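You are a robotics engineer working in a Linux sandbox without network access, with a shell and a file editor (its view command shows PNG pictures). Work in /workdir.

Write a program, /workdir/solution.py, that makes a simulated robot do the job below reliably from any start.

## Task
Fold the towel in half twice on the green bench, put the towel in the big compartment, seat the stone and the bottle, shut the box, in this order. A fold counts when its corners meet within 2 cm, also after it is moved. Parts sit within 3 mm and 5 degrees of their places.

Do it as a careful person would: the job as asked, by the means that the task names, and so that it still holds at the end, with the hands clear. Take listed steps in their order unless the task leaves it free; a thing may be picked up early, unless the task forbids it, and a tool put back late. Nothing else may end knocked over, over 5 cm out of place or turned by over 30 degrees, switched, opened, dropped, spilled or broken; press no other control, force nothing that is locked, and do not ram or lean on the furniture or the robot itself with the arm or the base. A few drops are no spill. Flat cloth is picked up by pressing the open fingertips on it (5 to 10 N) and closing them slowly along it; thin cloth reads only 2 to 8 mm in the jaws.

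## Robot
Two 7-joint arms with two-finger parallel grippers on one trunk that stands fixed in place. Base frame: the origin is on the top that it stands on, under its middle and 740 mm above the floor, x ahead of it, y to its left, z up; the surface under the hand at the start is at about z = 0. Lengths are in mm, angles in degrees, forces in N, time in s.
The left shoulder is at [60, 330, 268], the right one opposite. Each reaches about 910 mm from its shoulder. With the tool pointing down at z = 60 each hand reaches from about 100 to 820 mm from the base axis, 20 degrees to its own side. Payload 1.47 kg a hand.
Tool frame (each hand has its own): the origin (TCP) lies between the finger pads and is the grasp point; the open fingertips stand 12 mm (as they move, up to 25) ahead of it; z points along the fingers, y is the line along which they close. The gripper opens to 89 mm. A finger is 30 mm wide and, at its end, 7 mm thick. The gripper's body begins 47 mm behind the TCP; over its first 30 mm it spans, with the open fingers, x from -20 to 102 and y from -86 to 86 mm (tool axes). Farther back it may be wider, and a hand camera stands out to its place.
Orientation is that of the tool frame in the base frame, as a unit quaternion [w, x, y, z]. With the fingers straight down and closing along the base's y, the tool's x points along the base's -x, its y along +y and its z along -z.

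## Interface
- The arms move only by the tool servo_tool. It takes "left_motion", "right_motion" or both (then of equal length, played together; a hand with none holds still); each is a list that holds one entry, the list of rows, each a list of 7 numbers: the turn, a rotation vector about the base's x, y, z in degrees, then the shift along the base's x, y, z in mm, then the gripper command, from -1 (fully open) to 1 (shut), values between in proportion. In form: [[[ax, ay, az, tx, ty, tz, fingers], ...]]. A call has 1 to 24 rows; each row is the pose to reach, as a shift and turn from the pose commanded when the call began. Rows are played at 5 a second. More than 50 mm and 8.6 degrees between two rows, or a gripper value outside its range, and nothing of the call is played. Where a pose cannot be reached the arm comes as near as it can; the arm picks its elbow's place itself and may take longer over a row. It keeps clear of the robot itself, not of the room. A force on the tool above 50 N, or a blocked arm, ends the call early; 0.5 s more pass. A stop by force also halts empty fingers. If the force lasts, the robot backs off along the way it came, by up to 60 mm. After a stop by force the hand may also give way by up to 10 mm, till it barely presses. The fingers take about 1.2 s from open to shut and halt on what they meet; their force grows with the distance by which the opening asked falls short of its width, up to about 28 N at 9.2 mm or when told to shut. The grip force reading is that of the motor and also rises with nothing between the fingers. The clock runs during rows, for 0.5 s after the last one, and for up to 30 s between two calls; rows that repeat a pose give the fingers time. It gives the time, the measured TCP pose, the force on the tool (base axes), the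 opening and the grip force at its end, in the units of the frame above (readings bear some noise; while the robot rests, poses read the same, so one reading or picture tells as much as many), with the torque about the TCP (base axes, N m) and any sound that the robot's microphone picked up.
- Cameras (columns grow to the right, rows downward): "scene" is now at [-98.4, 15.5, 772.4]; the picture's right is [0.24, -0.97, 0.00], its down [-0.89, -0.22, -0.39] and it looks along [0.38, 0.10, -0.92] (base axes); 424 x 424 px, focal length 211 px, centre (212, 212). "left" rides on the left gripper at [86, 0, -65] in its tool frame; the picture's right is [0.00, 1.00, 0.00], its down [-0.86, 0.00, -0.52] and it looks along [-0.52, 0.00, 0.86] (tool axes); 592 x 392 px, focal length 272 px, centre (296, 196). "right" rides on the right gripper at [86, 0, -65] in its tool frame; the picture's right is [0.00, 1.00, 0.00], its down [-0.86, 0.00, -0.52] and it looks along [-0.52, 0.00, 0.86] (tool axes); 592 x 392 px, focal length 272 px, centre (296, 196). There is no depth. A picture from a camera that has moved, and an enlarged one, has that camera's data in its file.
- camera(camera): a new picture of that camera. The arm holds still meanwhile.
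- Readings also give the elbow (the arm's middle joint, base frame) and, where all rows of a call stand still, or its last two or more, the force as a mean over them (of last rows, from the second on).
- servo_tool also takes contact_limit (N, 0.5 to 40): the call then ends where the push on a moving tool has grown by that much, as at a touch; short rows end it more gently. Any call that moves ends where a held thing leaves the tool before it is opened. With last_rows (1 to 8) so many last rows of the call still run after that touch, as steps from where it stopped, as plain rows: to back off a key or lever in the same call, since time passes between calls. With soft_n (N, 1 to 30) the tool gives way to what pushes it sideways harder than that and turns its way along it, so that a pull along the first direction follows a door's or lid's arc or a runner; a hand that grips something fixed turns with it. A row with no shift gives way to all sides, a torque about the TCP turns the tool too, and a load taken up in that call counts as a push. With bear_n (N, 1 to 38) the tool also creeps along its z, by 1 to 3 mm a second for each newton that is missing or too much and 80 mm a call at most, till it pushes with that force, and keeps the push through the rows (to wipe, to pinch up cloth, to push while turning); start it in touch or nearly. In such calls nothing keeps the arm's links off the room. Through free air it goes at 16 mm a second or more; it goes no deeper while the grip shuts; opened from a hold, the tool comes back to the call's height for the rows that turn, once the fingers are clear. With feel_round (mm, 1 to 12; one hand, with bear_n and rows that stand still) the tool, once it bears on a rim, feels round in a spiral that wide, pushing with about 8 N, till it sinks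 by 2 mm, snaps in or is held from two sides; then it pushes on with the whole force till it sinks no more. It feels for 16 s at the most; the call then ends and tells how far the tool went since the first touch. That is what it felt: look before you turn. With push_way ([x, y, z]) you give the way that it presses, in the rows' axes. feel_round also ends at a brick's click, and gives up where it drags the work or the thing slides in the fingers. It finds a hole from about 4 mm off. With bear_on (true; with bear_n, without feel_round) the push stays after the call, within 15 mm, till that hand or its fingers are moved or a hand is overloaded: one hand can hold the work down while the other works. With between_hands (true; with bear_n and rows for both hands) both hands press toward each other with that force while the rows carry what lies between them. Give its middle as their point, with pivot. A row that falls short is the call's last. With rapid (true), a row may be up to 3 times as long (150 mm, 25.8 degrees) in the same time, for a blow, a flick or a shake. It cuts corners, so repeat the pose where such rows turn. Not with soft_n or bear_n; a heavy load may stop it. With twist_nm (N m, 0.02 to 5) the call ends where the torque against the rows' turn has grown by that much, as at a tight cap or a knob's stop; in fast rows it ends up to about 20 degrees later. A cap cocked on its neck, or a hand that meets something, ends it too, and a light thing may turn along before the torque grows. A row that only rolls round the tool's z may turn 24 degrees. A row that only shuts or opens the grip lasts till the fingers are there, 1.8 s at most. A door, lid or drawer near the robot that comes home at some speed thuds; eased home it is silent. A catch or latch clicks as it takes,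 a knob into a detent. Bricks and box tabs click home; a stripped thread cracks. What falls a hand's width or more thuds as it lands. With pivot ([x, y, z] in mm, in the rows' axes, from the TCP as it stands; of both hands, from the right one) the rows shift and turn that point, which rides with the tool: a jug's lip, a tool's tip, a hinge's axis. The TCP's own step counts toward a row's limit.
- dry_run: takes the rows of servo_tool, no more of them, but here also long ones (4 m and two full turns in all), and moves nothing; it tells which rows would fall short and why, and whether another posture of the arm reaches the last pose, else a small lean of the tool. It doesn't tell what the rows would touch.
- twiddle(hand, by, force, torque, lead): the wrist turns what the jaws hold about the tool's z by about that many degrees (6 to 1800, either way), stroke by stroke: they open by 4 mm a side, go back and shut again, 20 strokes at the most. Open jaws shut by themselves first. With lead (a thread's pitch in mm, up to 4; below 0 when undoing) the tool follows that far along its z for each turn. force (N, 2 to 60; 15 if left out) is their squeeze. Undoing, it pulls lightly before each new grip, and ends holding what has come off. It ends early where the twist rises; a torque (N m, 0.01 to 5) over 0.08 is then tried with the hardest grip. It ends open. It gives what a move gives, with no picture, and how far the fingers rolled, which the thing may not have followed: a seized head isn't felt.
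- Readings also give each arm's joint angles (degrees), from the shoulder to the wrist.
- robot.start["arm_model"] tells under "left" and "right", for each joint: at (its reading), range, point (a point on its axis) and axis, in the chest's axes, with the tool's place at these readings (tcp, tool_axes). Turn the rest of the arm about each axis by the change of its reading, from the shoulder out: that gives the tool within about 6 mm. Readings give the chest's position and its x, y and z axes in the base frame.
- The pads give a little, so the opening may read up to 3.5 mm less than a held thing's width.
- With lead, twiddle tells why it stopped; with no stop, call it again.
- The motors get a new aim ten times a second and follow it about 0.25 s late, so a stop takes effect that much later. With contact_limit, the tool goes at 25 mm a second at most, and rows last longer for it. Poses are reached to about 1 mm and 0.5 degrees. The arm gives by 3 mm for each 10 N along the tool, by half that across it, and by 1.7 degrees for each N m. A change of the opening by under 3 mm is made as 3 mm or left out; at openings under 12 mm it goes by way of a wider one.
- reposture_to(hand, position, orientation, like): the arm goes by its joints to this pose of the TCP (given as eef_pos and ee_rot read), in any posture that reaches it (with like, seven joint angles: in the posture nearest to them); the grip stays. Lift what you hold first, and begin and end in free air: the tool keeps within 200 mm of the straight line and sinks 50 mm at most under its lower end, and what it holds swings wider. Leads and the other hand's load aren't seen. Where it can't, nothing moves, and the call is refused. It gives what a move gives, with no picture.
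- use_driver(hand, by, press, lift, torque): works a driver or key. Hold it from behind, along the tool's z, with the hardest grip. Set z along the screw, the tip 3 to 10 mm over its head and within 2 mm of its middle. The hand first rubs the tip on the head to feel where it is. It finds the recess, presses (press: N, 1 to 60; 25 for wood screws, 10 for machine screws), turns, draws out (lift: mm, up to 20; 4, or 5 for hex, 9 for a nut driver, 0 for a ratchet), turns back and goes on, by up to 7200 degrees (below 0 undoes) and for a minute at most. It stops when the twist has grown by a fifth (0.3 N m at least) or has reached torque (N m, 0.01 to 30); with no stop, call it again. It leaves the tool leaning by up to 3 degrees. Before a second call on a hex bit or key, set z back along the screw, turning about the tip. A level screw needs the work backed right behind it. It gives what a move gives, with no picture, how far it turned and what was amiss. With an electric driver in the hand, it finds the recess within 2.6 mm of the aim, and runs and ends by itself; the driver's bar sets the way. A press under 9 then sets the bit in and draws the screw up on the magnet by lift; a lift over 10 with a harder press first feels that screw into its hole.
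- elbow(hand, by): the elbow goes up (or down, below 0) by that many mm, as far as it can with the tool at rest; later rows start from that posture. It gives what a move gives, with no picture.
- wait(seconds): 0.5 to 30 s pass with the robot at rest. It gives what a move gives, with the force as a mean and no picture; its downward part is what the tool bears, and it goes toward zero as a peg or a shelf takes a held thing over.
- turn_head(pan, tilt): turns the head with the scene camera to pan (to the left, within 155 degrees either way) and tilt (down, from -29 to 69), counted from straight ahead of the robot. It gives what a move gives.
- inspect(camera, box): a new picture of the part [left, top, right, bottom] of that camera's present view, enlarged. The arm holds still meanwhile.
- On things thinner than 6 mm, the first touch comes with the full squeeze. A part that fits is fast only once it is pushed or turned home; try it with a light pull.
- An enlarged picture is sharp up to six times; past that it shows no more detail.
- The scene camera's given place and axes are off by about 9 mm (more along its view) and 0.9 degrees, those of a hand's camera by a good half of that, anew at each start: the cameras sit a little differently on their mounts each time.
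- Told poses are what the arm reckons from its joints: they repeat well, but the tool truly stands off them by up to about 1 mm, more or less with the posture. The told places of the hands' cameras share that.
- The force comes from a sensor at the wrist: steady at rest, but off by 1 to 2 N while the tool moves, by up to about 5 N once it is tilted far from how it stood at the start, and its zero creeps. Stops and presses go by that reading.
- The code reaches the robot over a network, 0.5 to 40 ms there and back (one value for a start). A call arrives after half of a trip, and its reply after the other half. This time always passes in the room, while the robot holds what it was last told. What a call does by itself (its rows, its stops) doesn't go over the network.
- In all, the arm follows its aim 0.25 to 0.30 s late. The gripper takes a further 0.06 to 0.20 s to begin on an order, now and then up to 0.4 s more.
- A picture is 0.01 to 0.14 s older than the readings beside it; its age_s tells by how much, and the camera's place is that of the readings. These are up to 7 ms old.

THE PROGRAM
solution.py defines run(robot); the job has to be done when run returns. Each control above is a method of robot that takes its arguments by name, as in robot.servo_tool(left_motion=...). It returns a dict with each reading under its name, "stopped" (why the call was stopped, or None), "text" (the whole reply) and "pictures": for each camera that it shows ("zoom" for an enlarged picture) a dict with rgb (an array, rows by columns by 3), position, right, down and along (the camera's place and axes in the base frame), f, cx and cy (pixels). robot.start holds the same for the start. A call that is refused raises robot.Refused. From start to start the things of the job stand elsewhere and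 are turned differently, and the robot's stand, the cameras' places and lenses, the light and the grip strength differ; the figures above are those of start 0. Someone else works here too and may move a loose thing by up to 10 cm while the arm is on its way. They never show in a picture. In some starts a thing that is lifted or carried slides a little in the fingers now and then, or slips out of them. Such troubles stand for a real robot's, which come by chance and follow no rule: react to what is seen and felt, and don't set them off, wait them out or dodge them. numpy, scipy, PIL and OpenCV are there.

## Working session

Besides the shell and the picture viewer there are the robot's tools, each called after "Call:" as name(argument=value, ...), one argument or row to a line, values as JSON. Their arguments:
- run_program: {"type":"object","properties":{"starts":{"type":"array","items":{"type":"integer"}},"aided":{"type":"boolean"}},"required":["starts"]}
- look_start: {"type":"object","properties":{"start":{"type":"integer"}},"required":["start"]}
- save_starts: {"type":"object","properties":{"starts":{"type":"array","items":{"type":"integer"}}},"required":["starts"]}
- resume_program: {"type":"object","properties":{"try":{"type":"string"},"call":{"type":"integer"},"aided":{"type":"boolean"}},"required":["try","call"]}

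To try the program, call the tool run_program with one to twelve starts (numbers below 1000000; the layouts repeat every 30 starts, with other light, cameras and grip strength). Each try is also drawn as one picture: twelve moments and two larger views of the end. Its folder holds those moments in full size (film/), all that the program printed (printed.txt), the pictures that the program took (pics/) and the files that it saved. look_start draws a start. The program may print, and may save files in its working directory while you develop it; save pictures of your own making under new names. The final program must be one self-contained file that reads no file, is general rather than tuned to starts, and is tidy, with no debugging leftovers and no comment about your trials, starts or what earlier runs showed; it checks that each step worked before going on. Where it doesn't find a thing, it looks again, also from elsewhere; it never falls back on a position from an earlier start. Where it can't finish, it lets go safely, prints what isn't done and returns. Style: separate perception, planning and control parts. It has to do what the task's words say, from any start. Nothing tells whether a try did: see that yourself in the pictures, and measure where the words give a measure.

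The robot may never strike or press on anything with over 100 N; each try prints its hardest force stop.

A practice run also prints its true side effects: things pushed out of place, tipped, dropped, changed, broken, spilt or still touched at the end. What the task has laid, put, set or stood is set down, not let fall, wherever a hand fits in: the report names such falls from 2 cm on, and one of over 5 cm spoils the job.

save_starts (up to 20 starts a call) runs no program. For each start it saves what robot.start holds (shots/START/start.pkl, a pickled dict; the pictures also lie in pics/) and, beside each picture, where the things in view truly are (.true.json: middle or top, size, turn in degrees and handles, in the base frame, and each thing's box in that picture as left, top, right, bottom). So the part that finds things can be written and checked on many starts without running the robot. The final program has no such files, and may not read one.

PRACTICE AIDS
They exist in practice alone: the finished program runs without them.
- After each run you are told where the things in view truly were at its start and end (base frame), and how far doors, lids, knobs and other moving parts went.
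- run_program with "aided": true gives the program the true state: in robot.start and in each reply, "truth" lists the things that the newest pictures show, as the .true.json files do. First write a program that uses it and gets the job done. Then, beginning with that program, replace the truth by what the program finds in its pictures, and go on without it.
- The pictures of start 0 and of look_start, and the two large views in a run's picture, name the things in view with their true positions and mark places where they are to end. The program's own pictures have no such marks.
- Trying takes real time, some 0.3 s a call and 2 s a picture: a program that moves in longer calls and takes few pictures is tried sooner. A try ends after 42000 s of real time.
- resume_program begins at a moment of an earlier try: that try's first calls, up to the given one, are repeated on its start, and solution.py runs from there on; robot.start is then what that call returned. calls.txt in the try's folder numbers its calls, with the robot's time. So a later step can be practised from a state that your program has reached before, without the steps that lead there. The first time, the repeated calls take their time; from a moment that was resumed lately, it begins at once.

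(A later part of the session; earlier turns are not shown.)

View /workdir/dev/m.png

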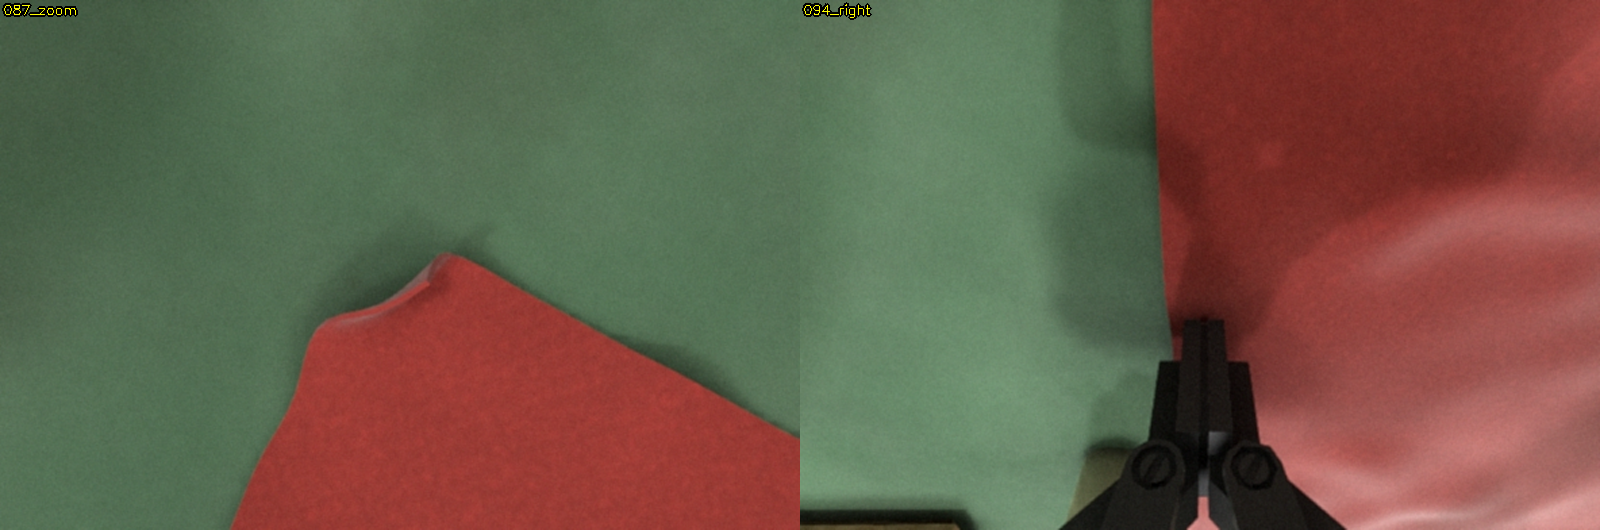

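```bash
cd /workdir; cat > solution.py <<'EOF'
import sys; sys.path.insert(0,'/workdir/dev')
from xl2 import *
def run(robot):
    x=X(robot,19); x.room.walls=[(p-n*12,n) for p,n in x.room.walls]
    v=x.look('right'); K=x.towel()
    C=(K[2]+K[0]-K[1])[:2]; d=unit(C-K[1,:2]); yaw=heading(d)-90
    x.opening['right']=0
    x.travel('right',x.pinch_pose(C-70*d,yaw,0,0).shifted(UP*60))
    x.move({'right':x.pinch_pose(C-70*d,yaw,0,0).shifted(UP*4)},step=15,settle=2); x.look('right'); x.towel()
    x.shift('right',at_height(d*62,0.),step=8); x.say('wiped',['right']); x.look('right'); x.towel()
    x.shift('right',UP*40); x.look('right'); x.towel('after light wipe')
    # pinch series on the near and the side edges
    def test(g,yaw,w,force,n,tag):
        x.pinch({'right':x.pinch_pose(g,yaw,0,w)},w=w,force=force,n=n); x.shift('right',UP*15); x.say(tag,['right']); x.look('right'); x.towel()
        x.shift('right',-UP*13); x.grip({'right':w+10},3); x.shift('right',UP*60); x.look('right'); return x.towel('released')
    for (a,b,c,f),w,ins,force,n in [((1,0,2,0.5),44,14,8,8),((2,3,1,0.5),50,32,8,10),((1,0,2,0.8),44,22,8,8)]:
        e=unit((K[0]-K[1])[:2]); d=unit((K[c]-K[a])[:2])
        K=test(K[a,:2]+305*f*e+ins*d,heading(e)+180,w,force,n,f'w{w} inset{ins}')
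    x.above('right',[400,-200],380); x.towel()
EOF
```

```text
(no output)
```

Call:
resume_program(
  try="014_start19",
  call=65,
  aided=true,
)

```text
start 19: the program ran to its end; ended at 169 s after 43 calls; force stops 0; side effects: none; picture: runs/016_start19/film.png
truly, at the start (base frame, mm): towel middle [291.0, -171.0, 14.0], its own corners [[273.0, -173.0, 1.0], [237.0, -217.0, 13.0], [243.0, -240.0, 10.0], [372.0, -79.0, 1.0]], 30% lying open; green bench top [314.0, -164.0, 0.0], turned -87.0 degrees; cleaning kit box middle [255.0, -574.0, 31.0], turned -89.0 degrees; oilstone middle [37.0, 219.0, 13.0], turned 171.0 degrees; dropper bottle middle [377.0, -21.0, 23.0], turned -50.0 degrees; kit box lid middle [258.0, 199.0, 20.0], turned 176.0 degrees
truly, at the end (base frame, mm): towel middle [426.0, -216.0, 2.0], its own corners [[539.0, -381.0, 1.0], [255.0, -344.0, 1.0], [301.0, -43.0, 1.0], [592.0, -106.0, 16.0]], 95% lying open; green bench top [314.0, -164.0, 0.0], turned -87.0 degrees; big compartment top [224.0, -575.0, 6.0], turned -89.0 degrees; cleaning kit box middle [255.0, -574.0, 31.0], turned -89.0 degrees; oilstone middle [37.0, 219.0, 13.0], turned 171.0 degrees; dropper bottle middle [377.0, -21.0, 23.0], turned -50.0 degrees; kit box lid middle [258.0, 199.0, 20.0], turned 176.0 degrees
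   towel  [[555.0, -372.0, 4.0], [251.0, -341.0, 1.0], [291.0, -39.0, 1.0], [575.0, -98.0, 17.0]] open 0.98 top 17.0 {}
   towel  [[555.0, -372.0, 4.0], [251.0, -341.0, 1.0], [291.0, -39.0, 1.0], [575.0, -98.0, 17.0]] open 0.98 top 17.0 {}
[wiped] t109.8 real 8 r:[588.5 -74.8  28.9] F[ 0.  -0.5  0.2] w0.0 g22.5 []
   towel  [[555.0, -372.0, 4.0], [251.0, -341.0, 1.0], [291.0, -39.0, 1.0], [589.0, -84.0, 4.0]] open 0.98 top 15.0 {}
   towel after light wipe [[555.0, -372.0, 4.0], [251.0, -341.0, 1.0], [291.0, -39.0, 1.0], [583.0, -91.0, 16.0]] open 0.98 top 16.0 {}
[pinch] t121.3 real 28 r:[ 406.3 -342.6   25.6] F[-2.  -0.4  9.7] w2.5 g28.0 []
[w44 inset14] t122.8 real 33 r:[ 404.1 -343.    39.7] F[-0.1 -0.5  0. ] w2.5 g27.7 []
   towel  [[546.0, -391.0, 3.0], [258.0, -358.0, 1.0], [289.0, -55.0, 1.0], [581.0, -102.0, 16.0]] open 0.94 top 30.0 {}
   towel released [[549.0, -390.0, 1.0], [254.0, -357.0, 1.0], [289.0, -55.0, 1.0], [581.0, -102.0, 16.0]] open 0.96 top 16.0 {}
[pinch] t140.6 real 73 r:[ 438.5 -102.4   25.6] F[-0.5  0.8  7.5] w3.2 g4.8 []
[w50 inset32] t142.3 real 79 r:[ 436.7 -103.8   39.2] F[ 0.  -0.4  0. ] w2.9 g3.8 []
   towel  [[553.0, -374.0, 1.0], [254.0, -338.0, 1.0], [301.0, -36.0, 1.0], [579.0, -84.0, 15.0]] open 0.92 top 29.0 {}
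   towel released [[553.0, -374.0, 1.0], [254.0, -338.0, 1.0], [296.0, -37.0, 1.0], [582.0, -87.0, 16.0]] open 0.96 top 16.0 {}
[pinch] t161.2 real 119 r:[ 501.5 -346.1   25.6] F[-1.3 -2.3  7.6] w4.7 g4.7 []
[w44 inset22] t163.2 real 125 r:[ 498.4 -345.8   39.6] F[ 0.  -0.5 -0.5] w2.5 g27.9 []
   towel  [[541.0, -375.0, 19.0], [253.0, -344.0, 1.0], [301.0, -43.0, 1.0], [592.0, -106.0, 16.0]] open 0.93 top 28.0 {}
   towel released [[539.0, -381.0, 1.0], [255.0, -344.0, 1.0], [301.0, -43.0, 1.0], [592.0, -106.0, 16.0]] open 0.95 top 16.0 {}
   towel  [[539.0, -381.0, 1.0], [255.0, -344.0, 1.0], [301.0, -43.0, 1.0], [592.0, -106.0, 16.0]] open 0.95 top 16.0 {}
```

```bash
cd /workdir; cat > dev/last.sh <<'EOF'
#!/bin/bash
# montage of the last run's pictures: last.sh COUNT [COLS] [WxH]
cd /workdir; r=$(ls -d runs/*_start* | tail -1); echo $r
python3 dev/mont.py ${2:-3} ${3:-592x392} $(ls $r/pics/*.png | tail -$1)
EOF
chmod +x dev/last.sh; dev/last.sh 10
```

```text
runs/016_start19
```

View /workdir/dev/m.png

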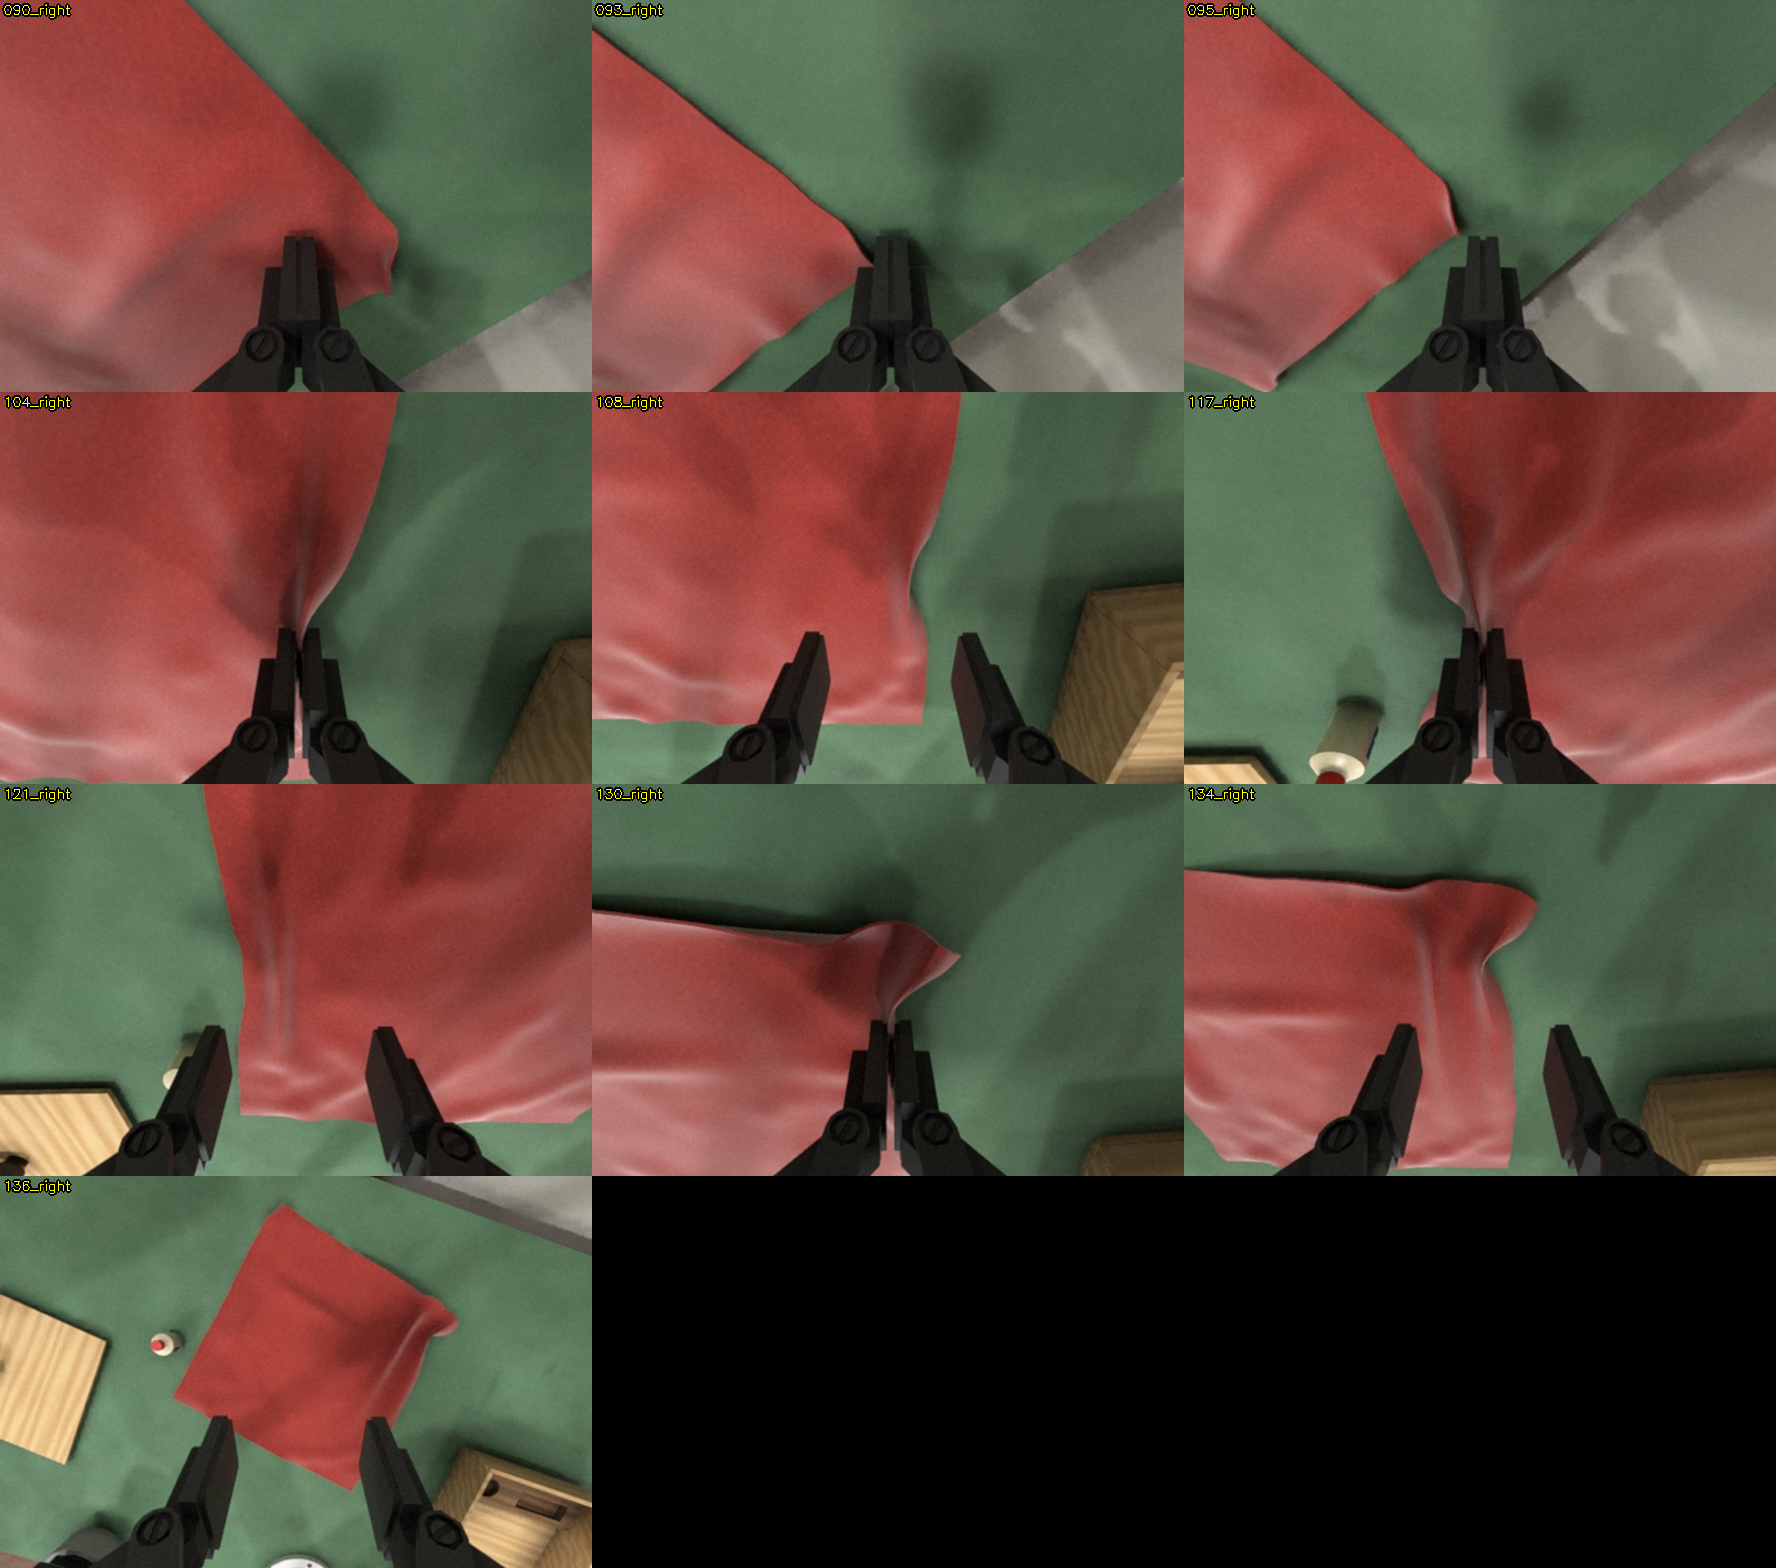

